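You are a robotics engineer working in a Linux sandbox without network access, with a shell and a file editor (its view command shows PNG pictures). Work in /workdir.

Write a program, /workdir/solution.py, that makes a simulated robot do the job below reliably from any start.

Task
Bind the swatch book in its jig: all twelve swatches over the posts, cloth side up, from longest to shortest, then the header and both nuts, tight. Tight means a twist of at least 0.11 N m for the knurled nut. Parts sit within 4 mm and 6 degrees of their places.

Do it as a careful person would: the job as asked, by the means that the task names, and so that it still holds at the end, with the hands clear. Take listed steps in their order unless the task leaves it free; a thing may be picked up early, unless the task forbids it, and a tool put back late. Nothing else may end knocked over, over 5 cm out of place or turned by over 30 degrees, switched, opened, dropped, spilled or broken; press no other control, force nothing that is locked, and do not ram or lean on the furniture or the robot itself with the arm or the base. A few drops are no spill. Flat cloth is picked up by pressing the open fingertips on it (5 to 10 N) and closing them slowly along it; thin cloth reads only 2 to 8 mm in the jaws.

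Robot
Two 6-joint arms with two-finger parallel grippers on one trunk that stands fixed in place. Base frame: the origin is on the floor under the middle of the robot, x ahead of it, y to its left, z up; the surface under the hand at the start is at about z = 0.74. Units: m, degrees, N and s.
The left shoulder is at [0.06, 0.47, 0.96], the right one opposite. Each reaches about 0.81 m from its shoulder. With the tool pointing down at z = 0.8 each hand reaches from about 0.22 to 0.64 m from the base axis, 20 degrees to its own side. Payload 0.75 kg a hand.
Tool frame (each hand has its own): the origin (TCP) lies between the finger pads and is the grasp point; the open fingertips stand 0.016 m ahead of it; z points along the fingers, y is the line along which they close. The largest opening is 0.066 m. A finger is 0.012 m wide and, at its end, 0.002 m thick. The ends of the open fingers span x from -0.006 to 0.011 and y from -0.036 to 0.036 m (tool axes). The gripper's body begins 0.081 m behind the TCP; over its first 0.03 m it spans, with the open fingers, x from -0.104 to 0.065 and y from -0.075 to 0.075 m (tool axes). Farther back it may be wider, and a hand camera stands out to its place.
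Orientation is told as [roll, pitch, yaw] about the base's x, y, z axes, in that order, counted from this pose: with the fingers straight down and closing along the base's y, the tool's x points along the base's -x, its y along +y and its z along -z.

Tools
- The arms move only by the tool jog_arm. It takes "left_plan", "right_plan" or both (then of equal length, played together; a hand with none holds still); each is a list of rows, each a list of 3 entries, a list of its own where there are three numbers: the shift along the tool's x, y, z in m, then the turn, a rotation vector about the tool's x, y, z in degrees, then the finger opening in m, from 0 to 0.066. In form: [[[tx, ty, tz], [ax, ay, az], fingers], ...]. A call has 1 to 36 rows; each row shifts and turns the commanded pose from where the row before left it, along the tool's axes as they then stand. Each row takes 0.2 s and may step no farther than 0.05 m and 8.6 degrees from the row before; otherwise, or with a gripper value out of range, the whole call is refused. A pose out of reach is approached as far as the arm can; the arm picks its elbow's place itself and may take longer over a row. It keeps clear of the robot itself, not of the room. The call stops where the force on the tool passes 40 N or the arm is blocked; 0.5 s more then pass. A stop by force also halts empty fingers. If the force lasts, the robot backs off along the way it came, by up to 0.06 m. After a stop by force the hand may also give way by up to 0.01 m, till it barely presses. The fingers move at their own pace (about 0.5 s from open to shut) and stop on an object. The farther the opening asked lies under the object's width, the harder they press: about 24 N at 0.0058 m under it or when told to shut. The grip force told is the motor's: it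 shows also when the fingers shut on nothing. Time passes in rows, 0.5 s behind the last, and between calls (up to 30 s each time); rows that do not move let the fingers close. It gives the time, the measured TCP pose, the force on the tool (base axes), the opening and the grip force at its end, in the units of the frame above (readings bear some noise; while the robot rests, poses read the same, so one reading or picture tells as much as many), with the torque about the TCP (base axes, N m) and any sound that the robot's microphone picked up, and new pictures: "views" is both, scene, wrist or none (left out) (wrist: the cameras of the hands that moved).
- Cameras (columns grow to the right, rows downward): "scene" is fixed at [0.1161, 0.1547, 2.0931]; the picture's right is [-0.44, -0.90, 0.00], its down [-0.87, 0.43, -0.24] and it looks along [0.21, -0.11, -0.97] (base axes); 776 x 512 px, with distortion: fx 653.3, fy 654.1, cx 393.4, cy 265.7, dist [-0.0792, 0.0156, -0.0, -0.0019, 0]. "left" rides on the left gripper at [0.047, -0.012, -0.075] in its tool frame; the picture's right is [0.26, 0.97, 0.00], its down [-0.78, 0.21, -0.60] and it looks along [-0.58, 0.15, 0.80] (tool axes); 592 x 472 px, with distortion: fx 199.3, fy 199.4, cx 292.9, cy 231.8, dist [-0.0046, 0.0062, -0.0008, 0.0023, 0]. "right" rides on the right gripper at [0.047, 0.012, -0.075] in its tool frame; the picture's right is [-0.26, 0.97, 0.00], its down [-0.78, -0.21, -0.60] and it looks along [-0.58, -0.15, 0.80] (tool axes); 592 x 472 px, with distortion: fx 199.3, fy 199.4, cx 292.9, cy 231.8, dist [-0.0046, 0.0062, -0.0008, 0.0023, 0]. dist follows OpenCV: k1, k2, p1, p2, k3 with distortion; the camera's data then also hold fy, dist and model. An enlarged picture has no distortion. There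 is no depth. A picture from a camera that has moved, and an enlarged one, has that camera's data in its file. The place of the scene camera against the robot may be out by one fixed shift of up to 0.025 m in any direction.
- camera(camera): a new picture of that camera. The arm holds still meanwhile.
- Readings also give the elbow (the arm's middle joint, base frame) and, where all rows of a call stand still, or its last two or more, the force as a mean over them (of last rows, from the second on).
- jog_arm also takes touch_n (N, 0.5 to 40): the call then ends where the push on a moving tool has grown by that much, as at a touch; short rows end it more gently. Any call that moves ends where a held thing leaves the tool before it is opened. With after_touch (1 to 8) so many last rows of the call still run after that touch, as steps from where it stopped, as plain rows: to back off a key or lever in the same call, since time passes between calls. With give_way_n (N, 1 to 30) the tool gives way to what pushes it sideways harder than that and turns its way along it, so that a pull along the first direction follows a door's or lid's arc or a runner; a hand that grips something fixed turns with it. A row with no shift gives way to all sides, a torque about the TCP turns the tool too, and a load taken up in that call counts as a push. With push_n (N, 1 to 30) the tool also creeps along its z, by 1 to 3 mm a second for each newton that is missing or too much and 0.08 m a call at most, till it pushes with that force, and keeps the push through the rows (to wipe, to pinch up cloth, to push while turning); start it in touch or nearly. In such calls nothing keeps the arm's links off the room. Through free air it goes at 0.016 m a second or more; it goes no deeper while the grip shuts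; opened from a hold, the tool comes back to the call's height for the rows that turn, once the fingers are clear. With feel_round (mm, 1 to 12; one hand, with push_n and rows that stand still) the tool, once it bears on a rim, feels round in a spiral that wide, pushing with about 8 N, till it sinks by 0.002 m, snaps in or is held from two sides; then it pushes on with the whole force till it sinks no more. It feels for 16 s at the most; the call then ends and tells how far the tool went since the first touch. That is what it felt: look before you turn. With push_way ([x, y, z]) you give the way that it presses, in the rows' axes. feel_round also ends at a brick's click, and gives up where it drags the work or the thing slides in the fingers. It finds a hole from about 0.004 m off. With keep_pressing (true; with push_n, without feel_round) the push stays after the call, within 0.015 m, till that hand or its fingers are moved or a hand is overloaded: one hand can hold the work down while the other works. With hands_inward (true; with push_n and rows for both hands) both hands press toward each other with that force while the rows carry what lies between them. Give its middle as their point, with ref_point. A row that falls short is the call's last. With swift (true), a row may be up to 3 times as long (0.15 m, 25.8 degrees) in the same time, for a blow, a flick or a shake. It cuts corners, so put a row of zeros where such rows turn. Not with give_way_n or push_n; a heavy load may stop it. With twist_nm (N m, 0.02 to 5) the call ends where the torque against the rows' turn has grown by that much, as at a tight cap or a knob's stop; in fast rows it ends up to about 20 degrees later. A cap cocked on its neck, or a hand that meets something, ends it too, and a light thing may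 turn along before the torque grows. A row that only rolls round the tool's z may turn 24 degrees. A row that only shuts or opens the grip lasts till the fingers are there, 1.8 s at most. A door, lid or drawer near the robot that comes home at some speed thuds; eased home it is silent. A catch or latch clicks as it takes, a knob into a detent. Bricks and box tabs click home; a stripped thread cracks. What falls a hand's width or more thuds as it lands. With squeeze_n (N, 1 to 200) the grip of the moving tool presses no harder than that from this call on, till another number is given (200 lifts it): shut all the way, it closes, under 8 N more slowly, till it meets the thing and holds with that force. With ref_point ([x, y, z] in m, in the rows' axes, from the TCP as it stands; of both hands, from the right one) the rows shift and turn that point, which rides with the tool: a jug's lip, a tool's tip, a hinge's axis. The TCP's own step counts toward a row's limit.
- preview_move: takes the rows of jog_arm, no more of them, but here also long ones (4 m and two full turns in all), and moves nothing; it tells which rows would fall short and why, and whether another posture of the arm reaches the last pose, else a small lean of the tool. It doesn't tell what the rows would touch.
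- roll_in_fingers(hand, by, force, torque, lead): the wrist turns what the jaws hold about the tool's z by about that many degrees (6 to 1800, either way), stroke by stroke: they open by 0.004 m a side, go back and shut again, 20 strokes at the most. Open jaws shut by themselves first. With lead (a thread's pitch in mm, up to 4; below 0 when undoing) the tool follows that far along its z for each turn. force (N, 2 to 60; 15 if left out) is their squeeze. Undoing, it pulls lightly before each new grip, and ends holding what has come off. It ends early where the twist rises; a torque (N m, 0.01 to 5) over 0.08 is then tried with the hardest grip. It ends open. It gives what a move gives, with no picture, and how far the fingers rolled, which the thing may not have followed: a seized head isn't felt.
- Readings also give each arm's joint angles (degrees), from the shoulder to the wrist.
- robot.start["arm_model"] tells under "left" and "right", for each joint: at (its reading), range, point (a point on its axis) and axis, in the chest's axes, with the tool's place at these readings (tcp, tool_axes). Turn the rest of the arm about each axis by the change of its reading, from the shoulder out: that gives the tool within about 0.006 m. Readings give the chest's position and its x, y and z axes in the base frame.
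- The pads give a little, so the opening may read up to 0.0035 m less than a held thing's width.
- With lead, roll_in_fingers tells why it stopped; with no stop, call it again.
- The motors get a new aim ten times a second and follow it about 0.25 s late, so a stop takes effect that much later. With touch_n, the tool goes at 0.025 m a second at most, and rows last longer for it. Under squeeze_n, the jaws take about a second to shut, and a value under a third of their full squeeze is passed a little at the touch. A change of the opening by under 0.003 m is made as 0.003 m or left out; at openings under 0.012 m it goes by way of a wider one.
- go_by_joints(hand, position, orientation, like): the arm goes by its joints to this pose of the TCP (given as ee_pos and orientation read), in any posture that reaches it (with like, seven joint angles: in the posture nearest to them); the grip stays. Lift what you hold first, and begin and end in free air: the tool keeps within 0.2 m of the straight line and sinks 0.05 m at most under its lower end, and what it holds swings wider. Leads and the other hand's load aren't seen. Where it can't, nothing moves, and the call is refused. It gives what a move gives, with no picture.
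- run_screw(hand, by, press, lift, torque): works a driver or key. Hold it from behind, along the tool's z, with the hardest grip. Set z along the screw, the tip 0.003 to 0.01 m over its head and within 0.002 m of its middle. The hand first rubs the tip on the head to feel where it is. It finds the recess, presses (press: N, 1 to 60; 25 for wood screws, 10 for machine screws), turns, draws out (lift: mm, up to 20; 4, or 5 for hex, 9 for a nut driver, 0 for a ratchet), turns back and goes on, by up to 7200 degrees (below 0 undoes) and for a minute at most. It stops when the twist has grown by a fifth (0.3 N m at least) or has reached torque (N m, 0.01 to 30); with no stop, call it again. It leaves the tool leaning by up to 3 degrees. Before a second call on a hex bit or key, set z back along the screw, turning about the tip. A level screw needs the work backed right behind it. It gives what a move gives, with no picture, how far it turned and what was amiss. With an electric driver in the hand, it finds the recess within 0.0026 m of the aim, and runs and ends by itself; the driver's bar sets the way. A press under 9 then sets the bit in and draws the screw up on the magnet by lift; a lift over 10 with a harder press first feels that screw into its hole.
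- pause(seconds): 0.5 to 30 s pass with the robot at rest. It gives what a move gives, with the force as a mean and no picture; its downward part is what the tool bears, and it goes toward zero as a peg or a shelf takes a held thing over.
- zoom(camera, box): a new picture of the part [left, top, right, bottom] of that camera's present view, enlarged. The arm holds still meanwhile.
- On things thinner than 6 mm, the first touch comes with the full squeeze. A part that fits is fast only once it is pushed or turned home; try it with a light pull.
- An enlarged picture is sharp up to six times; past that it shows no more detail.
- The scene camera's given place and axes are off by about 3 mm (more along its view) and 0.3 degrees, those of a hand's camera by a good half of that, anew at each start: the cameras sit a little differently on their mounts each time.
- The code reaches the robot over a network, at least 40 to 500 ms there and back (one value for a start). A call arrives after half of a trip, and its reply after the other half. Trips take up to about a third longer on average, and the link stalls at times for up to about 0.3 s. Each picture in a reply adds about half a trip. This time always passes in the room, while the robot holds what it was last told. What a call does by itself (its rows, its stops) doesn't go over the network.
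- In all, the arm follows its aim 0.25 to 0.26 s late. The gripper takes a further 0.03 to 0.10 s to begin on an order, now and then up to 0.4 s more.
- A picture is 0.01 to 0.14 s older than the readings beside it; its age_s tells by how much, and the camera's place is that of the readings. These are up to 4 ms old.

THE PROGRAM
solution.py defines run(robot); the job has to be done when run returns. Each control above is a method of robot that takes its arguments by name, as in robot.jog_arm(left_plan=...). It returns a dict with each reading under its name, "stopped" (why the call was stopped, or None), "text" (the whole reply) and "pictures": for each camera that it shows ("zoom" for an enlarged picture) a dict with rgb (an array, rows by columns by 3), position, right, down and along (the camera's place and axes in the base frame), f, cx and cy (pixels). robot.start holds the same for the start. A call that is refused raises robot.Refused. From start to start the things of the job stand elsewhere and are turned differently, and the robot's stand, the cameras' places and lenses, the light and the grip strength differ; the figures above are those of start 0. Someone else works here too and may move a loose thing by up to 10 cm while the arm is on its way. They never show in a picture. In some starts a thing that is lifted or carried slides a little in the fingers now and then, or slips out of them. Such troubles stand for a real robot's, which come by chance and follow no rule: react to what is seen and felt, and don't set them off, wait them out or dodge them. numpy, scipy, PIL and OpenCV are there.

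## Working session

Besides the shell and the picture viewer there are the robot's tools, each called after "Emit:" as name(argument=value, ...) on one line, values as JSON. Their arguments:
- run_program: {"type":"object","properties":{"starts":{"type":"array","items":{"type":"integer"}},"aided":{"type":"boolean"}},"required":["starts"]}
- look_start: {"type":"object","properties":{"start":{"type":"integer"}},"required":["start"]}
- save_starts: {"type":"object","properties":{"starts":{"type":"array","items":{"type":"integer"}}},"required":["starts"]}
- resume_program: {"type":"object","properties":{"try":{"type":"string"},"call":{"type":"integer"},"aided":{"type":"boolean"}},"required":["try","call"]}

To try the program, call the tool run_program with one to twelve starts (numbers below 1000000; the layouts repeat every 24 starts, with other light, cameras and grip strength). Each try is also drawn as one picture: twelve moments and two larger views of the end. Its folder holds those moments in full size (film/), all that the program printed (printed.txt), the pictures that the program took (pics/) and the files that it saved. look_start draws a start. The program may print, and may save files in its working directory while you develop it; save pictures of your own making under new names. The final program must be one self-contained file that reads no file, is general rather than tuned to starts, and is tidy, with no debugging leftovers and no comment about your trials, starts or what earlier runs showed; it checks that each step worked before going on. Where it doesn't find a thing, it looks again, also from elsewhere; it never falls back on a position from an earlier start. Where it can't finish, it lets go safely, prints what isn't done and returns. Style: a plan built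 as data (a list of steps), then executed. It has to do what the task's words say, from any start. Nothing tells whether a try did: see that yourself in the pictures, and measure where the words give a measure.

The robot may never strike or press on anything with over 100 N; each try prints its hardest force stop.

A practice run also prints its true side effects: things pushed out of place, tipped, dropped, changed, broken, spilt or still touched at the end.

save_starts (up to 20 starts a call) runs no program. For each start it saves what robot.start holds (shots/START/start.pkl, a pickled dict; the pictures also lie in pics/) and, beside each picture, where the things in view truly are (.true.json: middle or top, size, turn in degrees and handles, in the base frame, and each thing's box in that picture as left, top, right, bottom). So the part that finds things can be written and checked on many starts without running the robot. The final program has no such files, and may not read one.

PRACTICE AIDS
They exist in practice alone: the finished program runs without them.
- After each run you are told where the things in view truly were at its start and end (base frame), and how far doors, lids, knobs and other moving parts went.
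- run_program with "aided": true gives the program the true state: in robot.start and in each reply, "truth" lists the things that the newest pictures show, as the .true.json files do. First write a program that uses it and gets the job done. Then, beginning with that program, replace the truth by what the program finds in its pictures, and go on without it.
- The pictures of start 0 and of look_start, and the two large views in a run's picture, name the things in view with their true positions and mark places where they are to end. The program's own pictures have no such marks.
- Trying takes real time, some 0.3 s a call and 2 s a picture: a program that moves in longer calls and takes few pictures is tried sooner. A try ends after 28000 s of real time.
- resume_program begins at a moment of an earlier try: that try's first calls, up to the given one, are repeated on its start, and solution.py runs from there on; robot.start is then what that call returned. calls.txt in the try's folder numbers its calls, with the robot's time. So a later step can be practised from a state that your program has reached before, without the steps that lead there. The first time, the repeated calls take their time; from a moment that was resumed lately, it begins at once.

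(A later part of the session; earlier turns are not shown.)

```bash
cd /workdir && cat src/d_parts.py
```

```text
# ---------------------------------------------------------------- the parts and how they look

CLEARLY, LEAST_MERIT = 0.85, {"swatch": 0.7, "header": 0.55, "nut": 0.7}


@dataclass(eq=False)
class Part:
    kind: str                 # "swatch", "header" or "nut"
    name: str
    length: float
    thick: float
    post: float = 0.0         # a nut's place across the book
    T: np.ndarray = None      # where it was last seen, None if that is not known
    placed: bool = False
    tint: np.ndarray = None   # a swatch's colour against the table's
    missed_at: np.ndarray = None          # where a hand's camera has looked for it in vain
    to_go: float = 0.0        # how far a nut on its post has yet to run down, by the count of its turns

    def corners(self, grow=0.0):
        if self.kind == "nut":
            outline = arc((0, 0, 0), NUT_RADIUS + grow, 12)[:, :2]
        else:
            outline = [(x, y) for x in (HEAD + grow, HEAD - self.length - grow) for y in (-WIDTH / 2 - grow, WIDTH / 2 + grow)]
        return np.array([(x, y, z) for x, y in outline for z in (0, -self.thick)])

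    def footprint(self):
        low, high = self.corners().min(0), self.corners().max(0)
        return np.array([(x, y, 0) for x in np.linspace(low[0], high[0], int(self.length / 0.008) + 2) for y in np.linspace(low[1], high[1], 7)])

    def middle(self):
        return np.array([0 if self.kind == "nut" else HEAD - self.length / 2, 0, 0])

    def toppled(self):
        return self.kind == "nut" and tilt(self.T) > 45 * DEG


def pitched(angle):
    """A turn of a part's frame that lowers its tail."""
    return frame(turn((0, -angle, 0)))


def nut_at(T, lying, yaw=0.0):
    """The pose of a nut with the same middle as at T, turned by yaw: standing, or lying with its foot toward its heading."""
    return level(*apply(T, FOOT / 2), heading(T) + yaw) @ pitched(90 * DEG * lying) @ shift(*-FOOT / 2)


def box_outline(front, back, half, sides="fblr", z=0.0):
    """The front, back, left and right edge of a level rectangle."""
    edges = []
    for name, a, b, outward in (("f", (front, -half), (front, half), (1, 0, 0)), ("b", (back, -half), (back, half), (-1, 0, 0)),
                                ("l", (back, half), (front, half), (0, 1, 0)), ("r", (back, -half), (front, -half), (0, -1, 0))):
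        if name in sides:
            a, b = np.r_[a, z], np.r_[b, z]
            inset, count = 0.002 * unit(b - a), int(np.clip(np.linalg.norm(b - a) / 0.003, 6, 30))
            edges.append(line(a + inset, b - inset, outward, count))
    return np.vstack(edges)


def hole_rims(radius):
    return np.vstack([arc((0, y, 0), radius, 12, outward=-1) for y in (-HOLE_Y, HOLE_Y)])


def eye_in(view, T):
    return apply(inv(T), view.T[:3, 3])


def cloth_colour(view, T):
    return view.colour(T, np.linspace(-0.044, -0.018, 9), np.linspace(-0.022, 0.022, 15))


def swatch_edges(view, part, T):
    """Its holes, the outline of its head, and the sides, the tail and the front edge of its cloth."""
    cloth, tail = likeness(cloth_colour(view, T)), HEAD - part.length
    groups = [(hole_rims(SWATCH_HOLE), whiteness, 0.0001), (box_outline(HEAD, -HEAD, WIDTH / 2, "flr"), whiteness, 0.0001)]
    groups += [(box_outline(-HEAD, tail, WIDTH / 2, sides), cloth, rough) for sides, rough in (("lr", 0.0003), ("b", 0.001), ("f", 0.0002))]
    return lambda pose: groups


def header_edges(view, part, T):
    """Its holes, the far edges of its top, and the upper and lower edges of the sides in view."""
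    colour, box = view.colour(T, np.linspace(-0.008, 0.009, 7), np.linspace(-0.013, 0.013, 9)), (HEAD, HEAD - part.length, WIDTH / 2)
    x, y, _ = eye_in(view, T)
    near = [name for name, facing in zip("fblr", (x > box[0], x < box[1], y > box[2], y < -box[2])) if facing]
    groups = [(hole_rims(HEADER_HOLE), likeness(colour), 0.0001), (box_outline(*box, set("fblr") - set(near)), likeness(colour), 0.0001)]
    if near:
        groups += [(box_outline(*box, near), brightness, 0.0001), (box_outline(*box, near, BEVEL - part.thick), likeness(colour, 0.2), 0.0005)]
    return lambda pose: groups


def cylinder_sides(eye, centre, radius, top, bottom, count):
    """The two lines along which an upright cylinder turns away from the eye."""
    to_eye = eye[:2] - centre
    middle, half = np.arctan2(to_eye[1], to_eye[0]), np.arccos(min(radius / np.linalg.norm(to_eye), 1))
    rays = [np.array([np.cos(middle + s * half), np.sin(middle + s * half), 0]) for s in (-1, 1)]
    return np.vstack([line(np.r_[centre, top] + radius * r, np.r_[centre, bottom] + radius * r, r, count) for r in rays]), middle, half


def nut_edges(view, part, T):
    """The rim of its top, and its sides with the rim of its foot; of a face that is turned away only the near part."""
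    def groups(pose):
        eye = eye_in(view, pose)
        sides, middle, half = cylinder_sides(eye, np.zeros(2), NUT_RADIUS, -0.003, -NUT_HEIGHT + 0.003, 7)

        def rim(z, radius, count, faced):
            reach = np.pi if faced else 0.6 * half
            return arc((0, 0, z), radius, count, start=middle - reach, span=2 * reach)
        top = rim(0, NUT_RADIUS if eye[2] > 0.5 else NUT_CROWN, 24, eye[2] > 0.005)
        foot = rim(-NUT_HEIGHT, NUT_FOOT, 14, eye[2] < -NUT_HEIGHT - 0.005)
        return [(top, any_colour, 0.0001), (np.vstack([sides, foot]), any_colour, 0.0002)]
    return groups


def tip_edges(view):
    def groups(pose):
        sides, middle, _ = cylinder_sides(eye_in(view, pose), np.zeros(2), POST_RADIUS - 0.0001, -0.0015, -0.008, 10)
        return [(arc((0, 0, 0), POST_CROWN, 10, start=middle + np.pi - 1.3, span=2.6), any_colour, 0.00005), (sides, any_colour, 0.0001),
                (arc((0, 0, 0), POST_CROWN, 8, start=middle - 1.3, span=2.6), any_colour, 0.0001)]
    return groups


def edges_of(view, part, T):
    return {"swatch": swatch_edges, "header": header_edges, "nut": nut_edges}[part.kind](view, part, T)


def fit_part(view, part, start, doubt, search, prior=None):
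    """Fits a part's model. That tells nothing for a flat part seen edge-on, or for a nut of which only a rim shows."""
    fit = fit_pose(view, edges_of(view, part, start), start, doubt, search, prior)
    telling = fit.seen[1] > 0.25 if part.kind == "nut" else unit(eye_in(view, fit.T))[2] > np.sin(9 * DEG)
    return replace(fit, support=fit.support * telling)


def locate(view, part, expected, doubt, reach):
    """Fits a part that may be as far as reach from where it is expected."""
    starts = [expected] + align(view, edges_of(view, part, expected), expected, reach)
    return max((fit_part(view, part, start, doubt, 0.0015, expected) for start in starts), key=merit)


def best_pose(view, part, guesses, reach, least=None):
    """Tries pairs of a pose and its doubt, asking more of each later one; gives the best fit's pose, None if none will do."""
    best, least = None, least or LEAST_MERIT[part.kind]
    for T, doubt in guesses:
        fit = locate(view, part, T, doubt, reach)
        note("    fit", part.name, "%.2f" % merit(fit), dshow(gap(T, fit.T)), fit.seen.round(2), fit.support.round(2))
        if merit(fit) > CLEARLY:
            return fit.T
        if merit(fit) > least:
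            best, least = fit.T, merit(fit)
        least += 0.008
    return best


def right_way_round(view, T):
    """The pose of a lying nut, end for end if the end that faces the camera shows so: only the foot has a hole."""
    facing = unit(eye_in(view, T) - FOOT / 2)[2]
    centre = FOOT * (facing < 0)
    face, hole = (np.concatenate([brightness(view.sample(view.project(arc(centre, r, 24)[:, :3], T))) for r in radii])
                  for radii in ((0.0048, 0.0058), (0.001, 0.002, 0.0028)))
    holed = np.percentile(hole, 20) < 0.6 * np.percentile(face, 30)
    note("  end", "%.2f" % facing, np.percentile(hole, [5, 20, 50]).round(), np.percentile(face, [10, 30, 50]).round(), holed)
    return nut_at(T, True, np.pi * (abs(facing) > 0.2 and holed == (facing > 0)))


def convincing(fit, least=0.6):
    """Whether the first two groups of edges, which tell what the thing is, were both found."""
    return bool(np.all(fit.seen[:2] > 0.35) and np.all(fit.support[:2] > least))


def fit_tip(view, header, y):
    """The place of the tip of the post that stands out of this hole of the header; None if it does not show."""
    middle = levelled(header) @ shift(0, y, TIP_ABOVE_HEADER)
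    away = unit((middle[:3, 3] - view.T[:3, 3]) * (1, 1, 0))
    fits = [fit_pose(view, tip_edges(view), shift(*(along * away + aside * np.cross(UP, away))) @ middle,
                     [0.001, 0.001, 0.0002, 1e-4, 1e-4, 1e-4], 0.0005, middle)
            for along in (-0.001, 0, 0.001) for aside in (-0.0005, 0.0005)]
    best = max(fits, key=merit)
    note("  tip", mm(gap(middle, best.T)[:3]), best.seen.round(2), best.support.round(2))
    return best.T[:3, 3] if merit(best) > 0.72 and np.linalg.norm(gap(middle, best.T)[:2]) < 0.0025 else None


def sight_post(view, tip, reach):
    """How far to the left and up a post appears from this tip, found by its thread; None if it does not show."""
    grain, eye = 0.0001, eye_in(view, tip)
    upright = tip @ frame(turn((0, 90 * DEG, 0)))
    downs, lefts = np.arange(-0.002, 0.025, grain), np.arange(-0.006 - reach, 0.006 + reach, grain)
    values, seen, _ = view.patch(upright, downs, lefts)
    grey = values.mean(2)

    def along_post(img, top, bottom):
        rows = (downs > top) & (downs < bottom)
        return (img * seen)[rows].sum(0) / np.maximum(seen[rows].sum(0), 20)

    def beside(profile, offset):
        return [ndimage.shift(profile, side * offset / grain, order=1) for side in (-1, 1)]
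    ripple = ndimage.uniform_filter1d(grey, 10, axis=1)
    ripple = abs(ndimage.gaussian_filter1d(ripple, 1.5, axis=0) - ndimage.uniform_filter1d(ripple, 10, axis=0))
    ripple = ndimage.uniform_filter1d(along_post(np.tanh(ripple / 4), 0.004, 0.01), 45)
    edge = np.linalg.norm(ndimage.gaussian_filter(values, (8, 1.2, 0), order=(0, 1, 0)), axis=2)
    edge = along_post(np.tanh(edge / 6), 0.003, 0.025)
    radius = POST_RADIUS * np.hypot(*eye[:2]) / abs(eye[0]) - 0.00005
    score = np.sqrt(np.prod(beside(edge, radius), axis=0)) + ripple - np.mean(beside(ripple, 0.0052), axis=0)
    column = np.argmax(score * (abs(lefts) < reach))
    middle = abs(lefts - lefts[column]) < 0.0018
    shade = ndimage.uniform_filter1d(values[:, middle].mean(1), 20, axis=0)
    rough = ndimage.uniform_filter1d(abs(ndimage.gaussian_filter(grey, (1.2, 3), order=(1, 0)))[:, middle].mean(1), 20)
    step = np.linalg.norm(np.roll(shade, 10, axis=0) - np.roll(shade, -10, axis=0), axis=1) / np.sqrt(3)
    fall = (step + 4 * np.roll(rough, 8) - 12 * np.roll(rough, -14)) * ndimage.minimum_filter1d(seen[:, middle].all(1), 30)
    expected = THREAD_LENGTH + POST_RADIUS * eye[2] / np.hypot(*eye[:2])
    row = np.argmax(fall * (abs(downs - expected) < reach))
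    note("   post score %.2f fall %.0f" % (score[column], fall[row]))
    return None if score[column] < 0.45 or fall[row] < 12 else (lefts[column], expected - downs[row])


def fit_posts(view, posts, reach):
    """The pose of the posts' tips near the given one; None unless both show."""
    rows, sighted = list(np.diag(1 / np.array([0.002, 0.003, 0.001]))), [0, 0, 0]
    for y in (-HOLE_Y, HOLE_Y):
        tip = posts @ shift(y=y)
        found, eye = sight_post(view, tip, reach), eye_in(view, tip) + THREAD_LENGTH * UP
        if found is None:
            return None
        rows += [np.array([-eye[1] / eye[0], 1, 0]) / 0.0001, np.array([-eye[2] / eye[0], 0, 1]) / 0.0003]
        sighted += [found[0] / 0.0001, found[1] / 0.0003]
    offset, strain = np.linalg.lstsq(np.array(rows), sighted, rcond=None)[:2]
    return posts @ shift(*offset) if strain[0] < 40 else None


# ---------------------------------------------------------------- searching a level plane in a picture

CELL = 0.001


def doubt_of(depth, slope):
    """The doubt about a pose that a search has found."""
    return [0.03, 0.03, depth, slope, slope, 0.1]


def span(middle, half):
    return np.arange(middle - half, middle + half, CELL)


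def find_heads(view, z, xs, ys):
    """Poses of white heads with two holes; which way each points is left open."""
    values, seen, points = view.patch(shift(z=z), xs, ys)
    white = cv2.GaussianBlur(whiteness(values), (0, 0), 0.8)
    ring = np.min([np.roll(white, (round(6.2 * np.cos(a)), round(6.2 * np.sin(a))), (0, 1)) for a in np.arange(8) * np.pi / 4], axis=0)
    holes = peaks(cv2.GaussianBlur((ring - white) / (ring + 20) * seen * (ring > 70), (0, 0), 0.8), 0.08, 3)
    places, levels = points[tuple(holes.T)], ring[tuple(holes.T)]
    heads = []
    for i, j in np.argwhere(np.triu(abs(np.linalg.norm(places[:, None] - places, axis=2) - 2 * HOLE_Y) < 0.006)):
        across = places[i] - places[j]
        T = level(*(places[i] + places[j]) / 2, np.arctan2(-across[0], across[1]))
        between, shown, _ = view.patch(T, np.linspace(-0.008, 0.008, 9), np.linspace(-0.012, 0.012, 13))
        if shown.mean() > 0.6 and np.percentile(whiteness(between[shown]), 3) > 0.8 * min(levels[i], levels[j]):
            red, _, blue = np.median(between[shown], axis=0)
            if blue < 1.2 * red:
                heads.append(T)
    return heads


def cloth_length(view, T):
    """The length of a swatch with this head: as far as the first step in colour behind it."""
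    xs = -np.arange(0.02, 0.19, CELL / 2)
    values = view.patch(T, xs, np.linspace(-0.025, 0.025, 26))[0]
    values = ndimage.uniform_filter(values, (2, 5, 1))
    step = np.median(np.linalg.norm(values[6:] - values[:-6], axis=2), axis=1)
    first = np.argmax(step > 14 + 2 * np.median(step[:40]))
    return HEAD - xs[3 + first + np.argmax(step[first:first + 6])]


def find_swatches(view, z, xs, ys, doubt):
    """Pose and length of each swatch that lies cloth side up, the clearest first."""
    fits, found = [], []
    for head in find_heads(view, z, xs, ys):
        ways = [fit_part(view, Part("swatch", "", max(cloth_length(view, T), SWATCH_LENGTHS[-1]), SWATCH_THICK), T, doubt, 0.002)
                for T in (head, head @ level(0, 0, 0, np.pi))]
        fits.append(max(ways, key=lambda fit: fit.support[2] + 0.3 * fit.support[3]))
    for fit in sorted(fits, key=lambda fit: -fit.support.sum()):
        length = cloth_length(view, fit.T)
        new = all(np.linalg.norm(gap(fit.T, T)[:2]) > 0.02 for T, _ in found)
        if new and convincing(fit, 0.7) and fit.support[2] > 0.4 and length > 0.05:
            found.append((fit.T, length))
    return found


def rectangles(score, points, length, width, yaws, white=None):
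    """For each yaw, how well a rectangle can stand out from a band around it, and the pose of its middle; the best first.

    With a map of whiteness, the front end of the rectangle is the head of a swatch.
    """
    reach = int(np.hypot(length, width) / 2 / CELL) + 8
    x, y = np.mgrid[-reach:reach + 1, -reach:reach + 1] * CELL

    def mean(values, *regions):
        kernel = sum(sign * region / region.sum() for sign, region in zip((1, -1), regions))
        return cv2.filter2D(np.float32(values), -1, np.float32(kernel), borderType=cv2.BORDER_CONSTANT)
    found = []
    for yaw in yaws:
        ahead = x * np.cos(yaw) + y * np.sin(yaw)
        out = np.maximum(abs(ahead) - length / 2, abs(y * np.cos(yaw) - x * np.sin(yaw)) - width / 2)
        head = (out < 0) & (ahead > length / 2 - 2 * HEAD) & (white is not None)
        match = mean(score, (out < 0) & ~head, (out > 0) & (out < 0.006))
        if head.any():
            match = (2 * match + mean(white, head)) / 3
        at = np.unravel_index(np.argmax(match), match.shape)
        found.append((match[at], level(*points[at], yaw)))
    return sorted(found, key=lambda pair: -pair[0])


def navy(ratio):
    """How much a colour, given as its ratio to the table's, is that of the book's covers."""
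    red, green, blue = np.moveaxis(ratio, -1, 0)
    tint = (blue - red) / (blue + red + 0.05)
    return np.clip((tint - 0.08) / 0.1, 0, 1) * (tint < 0.5) * (green > 0.25) * (green < 1.2) * (green < 0.9 * blue) * (green > red)


def find_header(view, part, table, z, xs, ys, doubt):
    values, seen, points = view.patch(shift(z=z), xs, ys)
    match, T = rectangles(navy(values / table) * seen, points, part.length, WIDTH, np.arange(0, 180, 7.5) * DEG)[0]
    if match < 0.35:
        return None

    def lettering(pose):
        return np.percentile(view.patch(pose, span(-0.018, 0.006), span(0, 0.013))[0][..., 0], 90)
    T = max((T @ level(0, 0, 0, yaw) @ shift(*-part.middle()) for yaw in (0, np.pi)), key=lettering)
    fit = fit_part(view, part, T, doubt, 0.003)
    return fit.T if convincing(fit, 0.5) else None


def find_nuts(view, table, z, xs, ys, doubt, most):
    values, seen, points = view.patch(shift(z=z), xs, ys)
    red, green, blue = np.moveaxis(values / table, -1, 0)
    brass = np.maximum(np.clip(((green - blue) / (green + blue + 0.05) - 0.12) / 0.15, 0, 1) * (red > 0.7 * green) * (green > 0.7),
                       np.clip((green - 1.55) / 0.2, 0, 1)) * seen
    radius = np.hypot(*np.mgrid[-15:16, -15:16]) * CELL
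    top, ring = radius < NUT_RADIUS - CELL, (radius > NUT_RADIUS + CELL) & (radius < 0.015)
    score = cv2.filter2D(np.float32(brass), -1, np.float32(top / top.sum() - ring / ring.sum()))
    nuts, nut = [], Part("nut", "", 2 * NUT_RADIUS, NUT_HEIGHT)
    for at in peaks(score, 0.35, 8, 30):
        fit = fit_part(view, nut, level(*points[tuple(at)]), doubt[:3] + [1e-4] * 3, 0.002)
        inner, outer = (view.sample(view.project(arc((0, 0, 0), r, 24)[:, :3], fit.T)) for r in (0.005, 0.0105))
        contrast = np.percentile(np.linalg.norm(inner - outer, axis=1), 15) / np.linalg.norm(table)
        nuts.append((score[tuple(at)] + fit.support[0] + 2 * min(contrast, 0.3), fit.T))
    return [T for quality, T in sorted(nuts, key=lambda found: -found[0])[:most] if quality > 1.75]
```

```bash
cd /workdir && cat src/e_survey.py
```

```text
# ---------------------------------------------------------------- the table, seen from above

XS, YS = np.arange(0.12, 0.9, CELL), np.arange(-0.48, 0.64, CELL)
CARD_SLOPE, TRUNK_FRONT = 2.0, 0.165
LYING_FLAT, LYING_ANYHOW, SEEN_CLOSE = doubt_of(1e-4, 0.003), doubt_of(1e-4, 0.1), doubt_of(0.01, 0.15)


def overhead_view(robot):
    """One sharp picture of the work area, as the scene camera would take it looking straight down."""
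    whole, plane = View(robot.camera(camera="scene")["pictures"]["scene"]), shift(z=RIBS)
    base, seen, _ = whole.patch(plane, XS, YS)
    total = np.float32(seen[..., None]) * 1e-3
    img = base * total
    for x in (0.32, 0.62):
        for y in (-0.27, 0.07, 0.41):
            corners = [(x + i * 0.19, y + j * 0.21, TABLE) for i in (-1, 1) for j in (-1, 1)]
            tile, shown, _ = enlarged(robot, "scene", whole, np.array(corners)).patch(plane, XS, YS)
            both = np.float32(shown & seen)[..., None]
            exposure = (cv2.blur(base * both, (61, 61)) + 0.1) / (cv2.blur(tile * both, (61, 61)) + 0.1)
            share = cv2.distanceTransform(np.uint8(shown), cv2.DIST_L1, 3)[..., None]
            img, total = img + tile * exposure * share, total + share
    x, y, z = whole.T[:3, 3]
    return View(dict(rgb=img / (total + 1e-9), f=(z - RIBS) / CELL, cx=(y - YS[0]) / CELL, cy=(x - XS[0]) / CELL,
                     position=(x, y, z), right=(0, 1, 0), down=(1, 0, 0), along=-UP))


def like_table(ratio, slack=1.0):
    red, green, blue = np.moveaxis(np.log(ratio + 0.01), -1, 0)
    return (abs(red - green) < 0.09 * slack) & (abs(blue - green) < 0.13 * slack) & (green > -0.6) & (green < 0.35)


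def table_colour(view):
    colours, seen, _ = view.patch(shift(z=TABLE), span(0.52, 0.25)[::4], span(0.07, 0.42)[::4])
    colours = colours[seen]
    colour = np.median(colours, axis=0)
    for slack in (2, 1):
        colour = np.median(colours[like_table(colours / colour, slack)], axis=0)
    return colour


def tint_of(colour, table):
    return np.zeros(3) if colour is None else np.log(colour / table + 0.2)


def find_card(view, table):
    """The outline of the leaning instruction card and the two ends of its foot; None if there is none."""
    values, _, points = view.patch(shift(z=TABLE), XS, YS)
    pale = cv2.morphologyEx(np.uint8((values / table)[..., 2] > 1.55), cv2.MORPH_CLOSE, np.ones((4, 4)))
    labels, _ = ndimage.label(pale)
    areas = np.bincount(labels.ravel())[1:] * CELL ** 2
    if areas.max(initial=0) < 0.012:
        return None
    hull = cv2.convexHull(np.float32(points[labels == 1 + np.argmax(areas)][:, :2]))
    hull = cv2.approxPolyDP(hull, 0.004, True)[:, 0].astype(float)
    ends = max(zip(hull, np.roll(hull, 1, axis=0)), key=lambda e: abs(e[0][1] - e[1][1]) - 2 * (e[0][0] + e[1][0]))
    return np.c_[hull, np.full(len(hull), TABLE)], sorted(ends, key=lambda p: p[1])


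def find_posts(view, table):
    """The pose of the posts' tips, from the back of the book in its jig."""
    values, seen, points = view.patch(shift(z=BACK_TOP), XS, YS)
    match, T = rectangles(navy(values / table) * seen, points, BACK_LENGTH, BACK_WIDTH, np.arange(-15, 16, 3) * DEG)[0]
    if match < 0.6:
        return None
    like = likeness(view.colour(T, span(0, 0.05), span(0, 0.02)))
    fit = fit_pose(view, lambda pose: [(box_outline(BACK_LENGTH / 2, -BACK_LENGTH / 2, BACK_WIDTH / 2), like, 0.0003)],
                   T, [0.01, 0.01, 1e-4, 1e-4, 1e-4, 0.05], 0.003)
    return fit.T @ shift(POSTS_AHEAD, 0, POST_TOP - BACK_TOP)


def jig_bodies(grow=0.0):
    """Base plate, rim and posts, in the frame of the posts' tips."""
    boxes = [np.array([(i * (x + grow) - POSTS_AHEAD, j * (y + grow), z - POST_TOP) for i in (-1, 1) for j in (-1, 1) for z in (TABLE, top)])
             for x, y, top in ((0.112, 0.054, 0.748), (0.107, 0.049, RIBS))]
    return boxes + [post_corners(y, grow) for y in (-HOLE_Y, HOLE_Y)]


def post_corners(y, grow=0.0):
    return np.vstack([arc((0, y, z), POST_RADIUS + grow, 8)[:, :3] for z in (grow, BACK_TOP - POST_TOP)])


def seen_at_height(T, eye, z):
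    """A pose, moved along the line of sight to this height."""
    ray = T[:3, 3] - eye
    return shift(*ray * (z - T[2, 3]) / ray[2]) @ T


def to_fit_colour(view, table, part):
    """Level poses in which a flat part would best cover what there is of its colour."""
    values, seen, points = view.patch(shift(z=RIBS + 0.015), XS, YS)
    ratio = cv2.GaussianBlur(values, (0, 0), 1) / table
    if part.kind == "header":
        own, white = navy(ratio), None
    elif part.tint is None:
        return []
    else:
        off = np.log(ratio + 0.2) - part.tint
        own = np.exp(-(np.linalg.norm(off - 0.6 * off.mean(-1, keepdims=True), axis=-1) / 0.22) ** 2)
        white = np.clip((ratio[..., 2] - 1.5) / 0.2, 0, 1) * seen
    found = rectangles(own * seen, points, part.length, WIDTH, np.arange(0, 360, 9) * DEG, white)
    return [T @ shift(*-part.middle()) for match, T in found[:4] if match > 0.35]


def come_to_rest(part, T, eye, ground, tips):
    """The pose of a flat part that lies on the points of the ground and the tips which it hides from the eye at this pose."""
    middle, hidden = levelled(T) @ shift(*part.middle()), []
    for points, margin in ((ground, -0.003), (tips, 0.01)):
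        x, y, _ = apply(inv(middle), eye + (points - eye) * (middle[2, 3] - eye[2]) / (points[:, 2:] - eye[2])).T
        hidden.append(np.c_[x, y, points[:, 2]][(abs(x) < part.length / 2 + margin) & (abs(y) < WIDTH / 2 + margin)])
    x, y, z = np.vstack(hidden + [(0, 0, TABLE)]).T
    ahead, aside, height = linprog((0, 0, 1), -np.c_[x, y, np.ones_like(x)], -z, bounds=[(-0.7, 0.7)] * 2 + [(0, None)]).x
    origin, front, left = (seen_at_height(middle @ shift(x, y), eye, height + part.thick + ahead * x + aside * y)[:3, 3]
                           for x, y in ((0, 0), (0.02, 0), (0, 0.02)))
    along, up = unit(front - origin), unit(np.cross(front - origin, left - origin))
    return frame(np.c_[along, np.cross(up, along), up], origin) @ shift(*-part.middle())


def lies_at(part, T, place):
    return np.linalg.norm(apply(T, part.middle()) - apply(place, part.middle())) < 0.006


class Table:
    """What lies where, and how high things stand."""

    def __init__(self, robot):
        self.robot = robot
        self.swatches = [Part("swatch", "swatch %d" % (i + 1), length, SWATCH_THICK) for i, length in enumerate(SWATCH_LENGTHS)]
        self.header = Part("header", "the header", HEADER_LENGTH, HEADER_THICK)
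        self.nuts = [Part("nut", "the %s nut" % name, 2 * NUT_RADIUS, NUT_HEIGHT, post) for name, post in (("left", HOLE_Y), ("right", -HOLE_Y))]
        self.parts = self.swatches + [self.header] + self.nuts
        self.posts = self.card = self.overhead = self.top = self.fixed = None
        self.bare = np.zeros((len(XS), len(YS)), bool)
        self.slots = []           # the middles of the places where swatches lay on ribs
        self.lift = None          # what has to be added to the told height of the scene camera

    def swatch_of(self, length, tint=None):
        """The swatch that a length and a colour fit best; the colours are learnt as the swatches are first seen."""
        def mismatch(part):
            by_colour = 1 if tint is None or part.tint is None else np.linalg.norm(tint - part.tint) / 0.12
            return by_colour + np.log1p(((part.length - length) / 0.004) ** 2)
        return min(self.swatches, key=mismatch)

    def from_above(self):
        """The view from above, with the colour of the table; the arms have to be out of the way."""
        view = overhead_view(self.robot)
        if self.lift is None:
            lengths = [length for _, length in find_swatches(view, RIBS + SWATCH_THICK, XS, YS, LYING_FLAT)]
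            if len(lengths) < 4:
                raise Trouble("the swatches are not to be seen")
            true = sum(self.swatch_of(length).length for length in lengths)
            self.lift = (true / sum(lengths) - 1) * (view.T[2, 3] - RIBS)
        view.T[2, 3] += self.lift
        return view, table_colour(view)

    def survey(self):
        """Finds the loose parts anew."""
        view, colour = self.overhead = self.from_above()
        self.card = find_card(view, colour)
        if self.card:
            view.cover(self.card[0])
        if self.posts is None:
            self.posts = find_posts(view, colour)
        if self.posts is None:
            raise Trouble("the jig is not to be seen")
        before = {part: part.T for part in self.parts if not part.placed}
        for part in before:
            part.T = None
        for doubt in (LYING_FLAT, LYING_ANYHOW):
            self.spot(view, colour, XS, YS, doubt)
        if self.fixed is not None:
            self.compare(view, colour, before)
        self.map_heights()

    def compare(self, view, colour, before):
        """Works out on what the parts that have moved have come to lie. A flat part that does not show may be covered."""
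        eye, moved = view.T[:3, 3], {}
        for part in before:
            seen, part.T = part.T, before[part] if part.T is None and part.kind != "nut" else None
            for T in (T for other, T in before.items() if T is not None and other.length == part.length):
                if seen is not None and lies_at(part, seen_at_height(seen, eye, T[2, 3]), T):
                    part.T = seen_at_height(seen, eye, T[2, 3]) if tilt(T) < 2.5 * DEG else T
            if part.T is None:
                moved[part] = seen
        for part, seen in moved.items():
            if part.kind != "nut":
                part.T = self.place_of(view, part, to_fit_colour(view, colour, part) if seen is None else [seen])
            elif seen is not None:
                part.T = seen_at_height(seen, eye, np.percentile(self.heights(part)[cells(apply(seen, part.footprint()))], 70) + part.thick)
            note("  moved", part.name, seen is not None, part.T is not None and show(part.T))

    def place_of(self, view, part, outlines):
        """The pose of a flat part that shows at one of these outlines, on the ground or leaning on the posts; None if none fits."""
        ground = np.stack(list(np.meshgrid(XS, YS, indexing="ij")) + [self.heights(part)], -1)[::3, ::3].reshape(-1, 3)
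        tips = apply(self.posts, [(0, -HOLE_Y, 0), (0, HOLE_Y, 0)])
        fits = [locate(view, part, come_to_rest(part, T, view.T[:3, 3], ground, tips[:count]), doubt_of(1e-4, 0.03), 0.012)
                for T in outlines for count in (0, 2)]
        note("  place", part.name, ["%.2f/%.0f" % (merit(fit), tilt(fit.T) / DEG) for fit in fits])
        best = max(fits, key=merit, default=None)
        return None if best is None or merit(best) < 0.55 else best.T if tilt(best.T) > 2.5 * DEG else levelled(best.T)

    def spot(self, view, colour, xs, ys, doubt):
        """Enters those parts in a picture whose places are not known; small ones may lie on larger ones, too."""
        missing = any(part.T is None for part in self.swatches)
        for T, length in find_swatches(view, RIBS + SWATCH_THICK, xs, ys, doubt) if missing else []:
            tint = tint_of(cloth_colour(view, T), colour)
            part = self.swatch_of(length, tint)
            if part.T is None:
                part.T, part.tint = T, tint if part.tint is None else part.tint
        hidden = view.covered
        for on_top in (False, True):
            view.covered = hidden.copy()
            for part in self.parts:
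                if part.T is not None and not (on_top and part.kind == "swatch"):
                    view.cover(part.corners(0.002), part.T)
            for body in jig_bodies(0.002)[2 * on_top:]:
                view.cover(body, self.posts)
            if self.header.T is None:
                self.header.T = find_header(view, self.header, colour, TABLE + HEADER_THICK, xs, ys, doubt)
            lost = [nut for nut in self.nuts if nut.T is None]
            if lost:
                found = find_nuts(view, colour, TABLE + NUT_HEIGHT, xs, ys, doubt, len(lost))
                for nut, T in zip(lost, sorted(found, key=lambda T: -T[1, 3])):
                    nut.T = T
        view.covered = hidden

    def out_of_order(self):
        """The swatches whose cloth does not show, and end, at its place in the stack."""
        (view, colour), wrong = self.from_above(), False

        def tints(x, y):
            return np.array([tint_of(view.colour(self.seat(part), span(HEAD - part.length + x, 0.002), span(y, 0.006)), colour)
                             for part in self.swatches])
        for y in (-0.015, 0.015):
            inside, beyond = tints(0.005, y), tints(-0.005, y)
            places, owners = linear_sum_assignment(((inside[:, None] - [part.tint for part in self.swatches]) ** 2).sum(2))
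            wrong |= (places != owners) | (np.linalg.norm(inside - beyond, axis=1) < 0.1)
        return [part for part, amiss in zip(self.swatches, wrong) if amiss]

    def map_heights(self):
        """Works out how high the fixed things stand; what has once been seen as bare table stays so."""
        view, colour = self.overhead
        view.covered[:] = 0
        pictured = view.patch(shift(z=TABLE), XS, YS)[1]
        for part in self.parts:
            if part.T is not None and part.T[2, 3] - part.thick < TABLE + 0.005:
                view.cover(part.corners(0.003), part.T)
        for body in jig_bodies(0.003):
            view.cover(body, self.posts)
        values, seen, _ = view.patch(shift(z=TABLE), XS, YS)
        plain = like_table(cv2.GaussianBlur(values, (0, 0), 0.8) / colour)
        rise = ndimage.gaussian_filter1d((plain & seen).mean(1), 4, order=1) * (XS < self.posts[0, 3] - BACK_LENGTH)
        plain[:np.argmax(rise * (rise > 0.03))] = False          # short of the table's edge, the floor may look like it
        labels, _ = ndimage.label(cv2.medianBlur(np.uint8(plain | (pictured & ~seen)), 5) | self.bare)
        bare = self.bare = labels == 1 + np.argmax(np.bincount(labels.ravel())[1:])
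        outline = cv2.convexHull(cv2.findNonZero(cv2.medianBlur(np.uint8(bare & plain & seen), 5)))
        self.top = cv2.erode(cv2.fillConvexPoly(np.zeros(bare.shape, np.uint8), outline, 1), np.ones((7, 7)))
        self.fixed = np.float32(np.where(bare | (self.top == 0), TABLE, RIBS))
        self.fixed[XS < TRUNK_FRONT] = TABLE + 0.04
        for body in jig_bodies()[:2]:
            raise_to(self.fixed, apply(self.posts, body))
        if self.card:
            right, left = self.card[1]
            along = unit(left - right)
            x, y = np.meshgrid(XS - right[0], YS - right[1], indexing="ij")
            sideways, behind = x * along[0] + y * along[1], x * along[1] - y * along[0]
            beside = (sideways < -0.01) | (sideways > np.linalg.norm(left - right) + 0.01)
            self.fixed = np.maximum(self.fixed, np.float32(np.where(beside | (behind < 0), TABLE, RIBS + CARD_SLOPE * behind)))

    def resting(self, part):
        """The part's pose, raised if it was measured lower than the ground under it allows."""
        ground = np.percentile(self.fixed[cells(apply(part.T, part.footprint()))], 40)
        return shift(z=max(ground + part.thick / 2 - apply(part.T, part.middle() - UP * part.thick / 2)[2], 0)) @ part.T

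    def beneath(self, part, hold):
        """For each other flat part that the fingers would come down on, how far it lies below this one."""
        half = width_in(part, hold) / 2
        tips = [(x, side * y, 0) for x in (-0.008, 0, 0.008) for y in (half - 0.002, half + 0.005) for side in (-1, 1)]
        tips, gaps = apply(part.T @ level(hold[0, 3], 0, -part.thick, heading(hold)), tips), {}
        for other in self.parts:
            if other is not part and other.T is not None and "nut" not in (part.kind, other.kind):
                x, y, z = (apply(inv(other.T), tips) - other.middle()).T
                over = (abs(x) < other.length / 2) & (abs(y) < WIDTH / 2) & (z > -0.0035)
                if over.any():
                    gaps[other] = max(z[over].min(), 0)
        return gaps

    def on_others(self, part):
        return bool(self.beneath(part, shift(*part.middle())))

    def under(self, part):
        """The flat parts that go over the posts before this one."""
        return [other for other in self.parts[:self.parts.index(part)] if other.kind != "nut"]

    def seat(self, part):
        """The pose in which a part is to end."""
        z = BACK_TOP + sum(other.thick for other in self.under(part)) + part.thick
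        return self.posts @ shift(0, part.post, z - POST_TOP)

    def cover_book(self, view):
        """Marks the posts and what is on them as hiding the things behind."""
        for body in jig_bodies(0.001)[2:]:
            view.cover(body, self.posts)
        for part in self.parts:
            if part.placed:
                view.cover(part.corners(0.001), part.T)

    def over_posts(self, part):
        return np.linalg.norm(gap(self.seat(part), part.T)[:2]) < 0.025

    def caught(self, part):
        """Whether a flat part hangs on the posts."""
        off = gap(self.seat(part), part.T)
        return part.kind != "nut" and np.hypot(*off[:2]) < 0.005 and abs(off[5]) < 6 * DEG and part.T[2, 3] - part.thick < POST_TOP - 0.002

    def heights(self, part, in_its_turn=False, without=None):
        """The heights of all but this part: now, or when the parts before it will be in their seats."""
        heights = self.fixed.copy()
        for index, other in enumerate(self.parts):
            T = self.seat(other) if in_its_turn and index < self.parts.index(part) else other.T
            if T is not None and other not in (part, without):
                raise_to(heights, apply(T, other.corners()))
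        return heights


def cells(points):
    return (np.clip(((points[..., 0] - XS[0]) / CELL).round().astype(int), 0, len(XS) - 1),
            np.clip(((points[..., 1] - YS[0]) / CELL).round().astype(int), 0, len(YS) - 1))


def raise_to(heights, corners):
    """Enters a convex body in a height map."""
    inside = cv2.fillConvexPoly(np.zeros(heights.shape, np.uint8), cv2.convexHull(np.int32(cells(corners)[::-1]).T.copy()), 1) > 0
    heights[inside] = np.maximum(heights[inside], corners[:, 2].max())
```

```bash
cd /workdir && cat src/g_route.py
```

```text
# ---------------------------------------------------------------- which hand takes a part, and how

RELAY_COST = 2.5
CLEARANCES = [(0.008, 0.0), (0.005, 1.0), (0.003, 3.0), (0.0015, 6.0), (0.0, 10.0)]      # around the hand, and what each costs
NUT_OPENING = 0.029
NUT_GAPS = [(0.0062, 0.0062), (0.0062, 0.024), (0.0062, 0.043), (0.004, 0.004), (0.004, 0.02), (0.004, 0.045)]
FINGER_LENGTH, FLARE_LENGTH, TIP_THICK = 0.09, 0.06, 0.0025
FLARE_WIDE, FLARE_IN, FLARE_OUT = 0.36, 0.11, 0.42                          # how a finger grows from its tip
HAND_BODY = [((-0.022, -0.075, -0.117), (0.017, 0.075, -0.090)),            # rail
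             ((-0.037, -0.040, -0.117), (0.028, 0.040, -0.100)),
             ((-0.110, -0.022, -0.153), (-0.037, 0.022, -0.105)),           # unused camera
             ((-0.032, -0.032, -0.210), (0.032, 0.032, -0.125))]            # wrist


@dataclass
class Leg:
    """One carry: the arm, its hand's pose in the part's frame, and where the part is set down if not on the posts."""
    part: Part
    arm: Arm
    hold: np.ndarray          # while the part is carried
    cost: float
    grasp: np.ndarray = None  # as the fingers close: a nut may be taken from any side, and off their middle
    opening: float = OPEN
    sink: float = 0.0         # how much deeper than that the fingers take a nut, in case it slides
    stop: np.ndarray = None


def body_boxes(arm):
    y = arm.told_mount[1, 3]
    return np.array(HAND_BODY + [((0.03, y - 0.014, -0.115), (0.062, y + 0.014, -0.086))])


def box_points(low, high):
    grid = np.stack(np.meshgrid(*[np.linspace(a, b, int((b - a) / 0.014) + 2) for a, b in zip(low, high)]), -1).reshape(-1, 3)
    return grid[(grid[:, 0] == low[0]) | (grid[:, 0] == high[0]) | (grid[:, 2] == high[2])]


def finger_points(opening):
    depth = np.r_[0:0.02:0.003, 0.02:FINGER_LENGTH:0.01]
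    flare = np.minimum(depth, FLARE_LENGTH)
    section = [(-1, 0, FLARE_IN), (1, 0, FLARE_IN)] + [(x, TIP_THICK, FLARE_OUT) for x in (-0.7, 0, 0.7)]
    return np.vstack([np.c_[x * (TIP_HALF + FLARE_WIDE * flare), side * (opening / 2 + y + slope * flare), -depth]
                      for side in (-1, 1) for x, y, slope in section])


def distance_from_hand(arm, points, jaws):
    """For points in the hand's frame; negative inside it. The fingers count at all openings between those in jaws."""
    outside = [np.maximum(low - points, points - high) for low, high in body_boxes(arm)]
    if jaws:
        x, y, z = np.moveaxis(points, -1, 0)
        flare = np.clip(-z, 0, FLARE_LENGTH)
        sideways = np.maximum(min(jaws) / 2 + FLARE_IN * flare - abs(y), abs(y) - max(jaws) / 2 - TIP_THICK - FLARE_OUT * flare)
        outside.append(np.stack([abs(x) - TIP_HALF - FLARE_WIDE * flare, sideways, np.maximum(z, -FINGER_LENGTH - z)], -1))
    return np.min([np.linalg.norm(np.maximum(d, 0), axis=-1) + np.minimum(d.max(-1), 0) for d in outside], axis=0)


def widened(heights, radius):
    return cv2.dilate(heights, cv2.getStructuringElement(cv2.MORPH_ELLIPSE, (2 * round(radius / CELL) + 1,) * 2))


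class Room:
    """The heights around a part, and how closely a hand has to pass them."""

    def __init__(self, arms, table, part, in_its_turn=False, without=None):
        self.table, self.heights = table, table.heights(part, in_its_turn, without)
        self.rest = None if part.T is None else table.resting(part)
        self.wider = [widened(self.heights, clearance) for clearance, _ in CLEARANCES]
        self.posts = apply(table.posts, [(0, y, -down) for y in (-HOLE_Y, HOLE_Y) for down in np.arange(POST_RADIUS, 0.07, 0.004)])
        self.bodies = {arm: np.vstack([box_points(*box) for box in body_boxes(arm)]) for arm in arms}

    def crowding(self, arm, poses, jaws=()):
        """What the nearness of things costs at each pose, with the fingers at the openings in jaws or left out."""
        poses = poses.reshape(-1, 4, 4)
        spare = distance_from_hand(arm, (self.posts - poses[:, None, :3, 3]) @ poses[:, :3, :3], jaws).min(1, initial=1) - POST_RADIUS
        costs = np.where(spare > -0.002, 6 * np.maximum(1 - spare / 0.008, 0) ** 2, np.inf)
        T, body = poses[costs < np.inf], self.bodies[arm]
        points = np.vstack([body] + [finger_points(opening) for opening in jaws]) @ T[:, :3, :3].transpose(0, 2, 1) + T[:, None, :3, 3]
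        at, cost = cells(points), np.full(len(T), np.inf)
        for (clearance, price), heights in zip(CLEARANCES[::-1], self.wider[::-1]):
            least = np.where(np.arange(points.shape[1]) < len(body), 0.001 + 0.6 * clearance, -0.002)
            cost[np.all(points[..., 2] > heights[at] + least, axis=1)] = price
        costs[costs < np.inf] += cost
        return costs


def strain(arm, T, rise=0.012):
    """What it costs to work with the hand at one or many poses and that much higher; infinite beyond its reach."""
    span, (slope, bend) = arm.outstretch(T), arm.slopes(T)
    stretch = np.maximum(np.linalg.norm(span, axis=-1), np.linalg.norm(span + rise * UP, axis=-1))
    spare, ahead = slope - arm.lowest_slope, ahead_of_trunk(T) - arm.errors[6]
    excesses = (stretch - 0.55) / 0.04, (4 * DEG - spare) / (2 * DEG), 2 - bend / (12 * DEG), 2 - ahead / 0.01
    cost = sum(np.maximum(excess, 0) ** 2 for excess in excesses)
    return np.where((stretch > STRETCH - 0.002) | (spare < 0.7 * DEG) | (bend < 12 * DEG) | (ahead < -0.01), np.inf, cost)


def about_upright(angles):
    return np.array([level(0, 0, 0, angle) for angle in angles])


def crosswise(hold):
    return abs(hold[1, 1]) < 0.5


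def width_in(part, hold):
    return part.length if part.kind == "nut" or crosswise(hold) else WIDTH


def jaws_for(part, hold):
    """How wide the fingers are as they come down beside a part, and as they hold it."""
    return NUT_OPENING if part.kind == "nut" else min(width_in(part, hold) + 0.014, OPEN), width_in(part, hold)


def holds_of(part, anywhere=False):
    """Ways to hold a part, with their costs: flat ones by their sides, the fingertips level with their underside."""
    if part.kind == "nut":
        return [(shift(z=higher - 0.008 + 0.003 * lean) @ pointing(lean) @ shift(z=0.0015), (lean / (25 * DEG) - 1) ** 2 + 800 * higher)
                for higher in (0, 0.002) for lean in np.arange(6, 58, 3) * DEG]
    balance = part.middle()[0]
    places = HEAD - part.length + np.arange(0.008, part.length, 0.01) if anywhere else balance + np.array([0, 0.02, -0.02, -0.013])
    places = [(x, 0, 0) for x in places if HEAD - part.length + 0.007 < x < -0.008]
    places += [(balance, side, swing) for side in ((0, -90, 90) if part.kind == "header" else (0,))
               for swing in ((-12, -6, 6, 12) if anywhere else (0,)) if side or swing]
    return [(shift(x, 0, TIP_HALF * abs(np.sin(lean)) - part.thick) @ pointing(lean, (side + swing) * DEG),
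             (lean / (32 * DEG)) ** 2 + 20 * abs(x - balance) + abs(side) / 60 + abs(swing) / 2.5)
            for x, side, swing in places for lean in np.arange(-30, 46, 5) * DEG]


def toppled_holds(leans, yaws):
    """Ways to hold a nut that lies on its side: by its flanks, or by its ends."""
    return [(shift(z=-NUT_HEIGHT / 2) @ pitched(-90 * DEG) @ pointing(lean * DEG, yaw * DEG) @ shift(z=0.003), 0.0) for lean in leans for yaw in yaws]


def grasps_for(arm, part, hold):
    """Sets of grasps that become this hold as the fingers shut: their poses, the opening, and what each costs."""
    if part.toppled():
        swings = np.arange(-24, 25, 6) * DEG
        around = np.array([inv(part.T) @ nut_at(part.T, True, swing) for swing in swings])
        yield around @ hold, NUT_OPENING, (swings / (10 * DEG)) ** 2
    elif part.kind == "nut":
        swings = np.arange(-90, 91, 3) * DEG
        around = about_upright(swings + arm.azimuth(part.T) - heading(part.T)) @ hold
        for near, far in NUT_GAPS:
            for aside in {(far - near) / 2, (near - far) / 2}:
                yield around @ shift(y=aside), part.length + near + far, (swings / (60 * DEG)) ** 2 + 70 * abs(aside) + 700 * (0.0062 - near)
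    else:
        yield hold[None], jaws_for(part, hold)[0], 0.0


def first_legs(arms, room, part, holds=None):
    """For each hand and hold, the best way to take the part from where it lies."""
    legs, blocked = [], widened(room.heights, NUT_RADIUS - 0.002) > room.rest[2, 3] - part.thick + 0.003
    for arm in arms:
        for hold, cost in holds or holds_of(part):
            best = Leg(part, arm, hold, np.inf)
            cost += 5 * max(1 - min(room.table.beneath(part, hold).values(), default=1) / 0.006, 0)
            for grasps, opening, extra in grasps_for(arm, part, hold):
                poses = room.rest @ grasps
                costs = cost + extra + strain(arm, poses)
                if part.kind == "nut" and opening > NUT_OPENING + 0.002:
                    costs[blocked[cells(poses[:, :3, 3])]] = np.inf
                hopeful = costs < best.cost
                if hopeful.any():
                    costs[hopeful] += room.crowding(arm, poses[hopeful], (opening, width_in(part, hold)))
                k = np.argmin(costs)
                if costs[k] < best.cost and arm.posture(poses[k]) is not None:
                    best = Leg(part, arm, hold, costs[k], grasps[k], opening)
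            legs.append(sunk(best, room) if part.kind == "nut" and not holds and best.cost < np.inf else best)
    return legs


def sunk(leg, room):
    """The leg with the deepest grasp that does not cost much more."""
    sinks = np.array([0.0035, 0.002, 0])
    poses = np.array([shift(z=-sink) for sink in sinks]) @ room.rest @ leg.grasp
    costs = strain(leg.arm, poses) + room.crowding(leg.arm, poses, (leg.opening, leg.part.length))
    k = np.argmax(costs < costs[-1] + 1.5)
    return replace(leg, sink=sinks[k]) if leg.arm.posture(poses[k]) is not None else leg


def stroke_of(arm, seat, hold):
    """How far to either side of the line from its shoulder a hand can swing round a nut on its post."""
    swings = np.arange(0, 61, 2) * DEG
    poses = shift(*seat[:3, 3] + 0.008 * UP) @ about_upright(arm.azimuth(seat) + swings) @ hold
    possible = (strain(arm, poses, 0.02) < np.inf) & (arm.slopes(poses)[1] > 28 * DEG)
    return swings[np.cumprod(possible) > 0].max(initial=0)


def final_legs(arms, table, room, part):
    """For each hand and hold, what it costs to bring the part down over the posts."""
    seat, legs = table.seat(part), []
    for arm in arms:
        for hold, cost in holds_of(part):
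            lean = tilt(hold @ pointing(0, heading(hold)).T)
            if part.kind == "nut":
                stroke = stroke_of(arm, seat, hold)
                cost += 4 * (1 - stroke / (60 * DEG)) if stroke > 25 * DEG and lean < 40 * DEG else np.inf
            else:
                low = shift(z=0.004) @ seat @ hold
                cost += strain(arm, low, POST_TOP + part.thick + 0.008 - seat[2, 3]) + 2 * room.crowding(arm, low)[0]
                cost = cost if cost < np.inf and lean < 42 * DEG and not crosswise(hold) and arm.posture(low) is not None else np.inf
            legs.append(Leg(part, arm, hold, cost))
    return legs


def cheapest(legs):
    return min(legs, key=lambda leg: leg.cost)


def free_stops(table, room, part, margin):
    """Places where a part can be set down: on bare table, or on the ribs that another swatch has left."""
    outline = part.footprint()
    core = outline * 4 if part.kind == "nut" else part.middle() + 0.55 * (outline - part.middle())
    crowded = widened(room.heights, margin)
    middles = np.mgrid[0.2:0.72:0.008, -0.38:0.56:0.02, 0:1:1j].reshape(3, -1).T
    for yaw in np.arange(-180, 180, 30 if part.kind == "nut" else 15) * DEG:
        T = level(0, 0, TABLE + part.thick, yaw) @ shift(*-part.middle())
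        free = middles[np.all(crowded[cells(middles[:, None] + apply(T, outline))] < TABLE + 0.001, axis=1)]
        for middle in free[np.all(table.top[cells(free[:, None] + apply(T, core))], axis=1)]:
            yield shift(*middle) @ T
    for middle in table.slots if part.kind == "swatch" else []:
        for yaw in np.array([0, -15, 15, 180, 165, 195]) * DEG:
            T = middle @ level(0, 0, 0, yaw) @ shift(*-part.middle())
            if np.all(crowded[cells(apply(T, outline))] < RIBS + 0.0015):
                yield T


def best_relay(part, stops, firsts, seconds, rooms, limit=np.inf):
    """The first leg to the stop that suits one of the firsts and one of the seconds best, if that costs under limit."""
    stops = np.array(stops).reshape(-1, 4, 4)
    firsts, seconds = (sorted((leg for leg in legs if leg.cost < np.inf), key=lambda leg: leg.cost)[:45] for legs in (firsts, seconds))
    if not (firsts and seconds and len(stops)):
        return None
    round_one = part.kind == "nut" and tilt(stops[0]) < DEG
    facing = {arm: stops @ about_upright(arm.azimuth(stops) - heading(stops)) if round_one else stops for arm in {leg.arm for leg in seconds}}
    walk = 2 * np.linalg.norm(stops[:, :2, 3] - part.T[:2, 3], axis=1)
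    put = np.array([leg.cost + walk + strain(leg.arm, stops @ leg.hold) for leg in firsts])
    take = np.array([leg.cost + strain(leg.arm, facing[leg.arm] @ leg.hold) for leg in seconds])

    def first_that_fits(legs, costs, room, place, limit):
        best = None
        for i in np.argsort(costs)[:8]:
            if costs[i] < limit:
                T = place(legs[i].arm) @ legs[i].hold
                cost = costs[i] + room.crowding(legs[i].arm, T, jaws_for(part, legs[i].hold))[0]
                if cost < limit and legs[i].arm.posture(T) is not None:
                    best, limit = legs[i], cost
        return best, limit
    relay, bounds = None, put.min(0) + take.min(0)
    for k in np.argsort(bounds)[:400]:
        if bounds[k] >= limit - 0.1:
            break
        first, cost = first_that_fits(firsts, put[:, k], rooms[0], lambda arm: stops[k], limit - take[:, k].min())
        second, more = first_that_fits(seconds, take[:, k], rooms[1], lambda arm: facing[arm][k], limit - cost) if first else (None, 0)
        if second:
            relay, limit = replace(first, cost=cost + more, stop=stops[k]), cost + more
            relay.then = second  # debug
    return relay


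def way_upright(arms, table, room, part):
    """A leg that stands a toppled nut up by a quarter turn of the hand, or else lays it where that can be done."""
    stops = list(free_stops(table, room, part, 0.02))
    steep, any_way = toppled_holds((50, 52, 54), [0]) + toppled_holds((-36, -38, -40), [180]), toppled_holds(range(-10, 51, 10), (0, 90, 180, 270))
    return (best_relay(part, stops, first_legs(arms, room, part, steep), final_legs(arms, table, room, part), (room, room))
            or best_relay(part, [nut_at(T, True) for T in stops], first_legs(arms, room, part, any_way),
                          [Leg(part, arm, hold, cost) for arm in arms for hold, cost in steep], (room, room)))


def route(arms, table, part, without=None):
    """The first leg of the best way to the posts, straight there or by a stop; None if there is no way."""
    room = Room(arms, table, part, without=without)
    if part.toppled():
        return way_upright(arms, table, room, part)
    firsts, finals = first_legs(arms, room, part), final_legs(arms, table, room, part)
    direct = cheapest(replace(first, cost=first.cost + final.cost) for first, final in zip(firsts, finals))
    limit = np.inf if table.on_others(part) else direct.cost - RELAY_COST
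    if part.kind != "nut" and (table.on_others(part) or cheapest(firsts).cost > RELAY_COST):
        firsts += first_legs(arms, room, part, holds_of(part, anywhere=True))
    if cheapest(firsts).cost + cheapest(finals).cost < limit:
        stops = list(free_stops(table, room, part, 0.02 if part.kind == "nut" else 0.006))
        direct = best_relay(part, stops, firsts, finals, (room, room), limit) or direct
    return direct if direct.cost < np.inf else None


def way_aside(arms, table, part, away_from=None):
    """A leg that takes a part to an open place beside the line of the jig; None if there is none."""
    rooms = Room(arms, table, part), Room(arms, table, part, in_its_turn=True)
    if part.toppled():
        return way_upright(arms, table, rooms[0], part)
    stops = [T for T in free_stops(table, rooms[0], part, 0.02) if abs(T[1, 3] - table.posts[1, 3]) > 0.17 and T[0, 3] > 0.35
             and (away_from is None or np.linalg.norm(T[:2, 3] - away_from.T[:2, 3]) > 0.15)]
    firsts = first_legs(arms, rooms[0], part)
    return (best_relay(part, stops, firsts, final_legs(arms, table, rooms[1], part), rooms)
            or best_relay(part, stops, firsts, [Leg(part, arm, hold, cost) for arm in arms for hold, cost in holds_of(part)], rooms))


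def gets_shut_in(arms, table, part):
    """Whether the growing stack would make a part much harder to take than it is now."""
    if np.linalg.norm(part.T[:2, 3] - table.posts[:2, 3]) > 0.2 or part.toppled():
        return part.toppled()
    now, later = (cheapest(first_legs(arms, Room(arms, table, part, turn), part)).cost for turn in (False, True))
    return later > now + 1.5


def next_leg(arms, table, part):
    """The next carry that gets a part nearer to the posts; it may be one that clears another part out of its way."""
    leg = route(arms, table, part)
    others = [other for other in table.parts if other is not part and other.T is not None and not other.placed]
    others.sort(key=lambda other: np.linalg.norm(other.T[:2, 3] - part.T[:2, 3]) - 0.2 * (other.kind != "swatch"))
    limit = np.inf if leg is None else leg.cost - 3 * RELAY_COST
    for other in others[:6] if limit > 0 else []:
        freed = route(arms, table, part, without=other)
        clearing = way_aside(arms, table, other, away_from=part) if freed and freed.cost < limit else None
        if clearing and freed.cost + clearing.cost / 2 < limit:
            return clearing
    leg = leg or way_aside(arms, table, part, away_from=part)
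    if leg is None:
        raise Trouble("no hand can bring %s to the posts" % part.name)
    return leg
```

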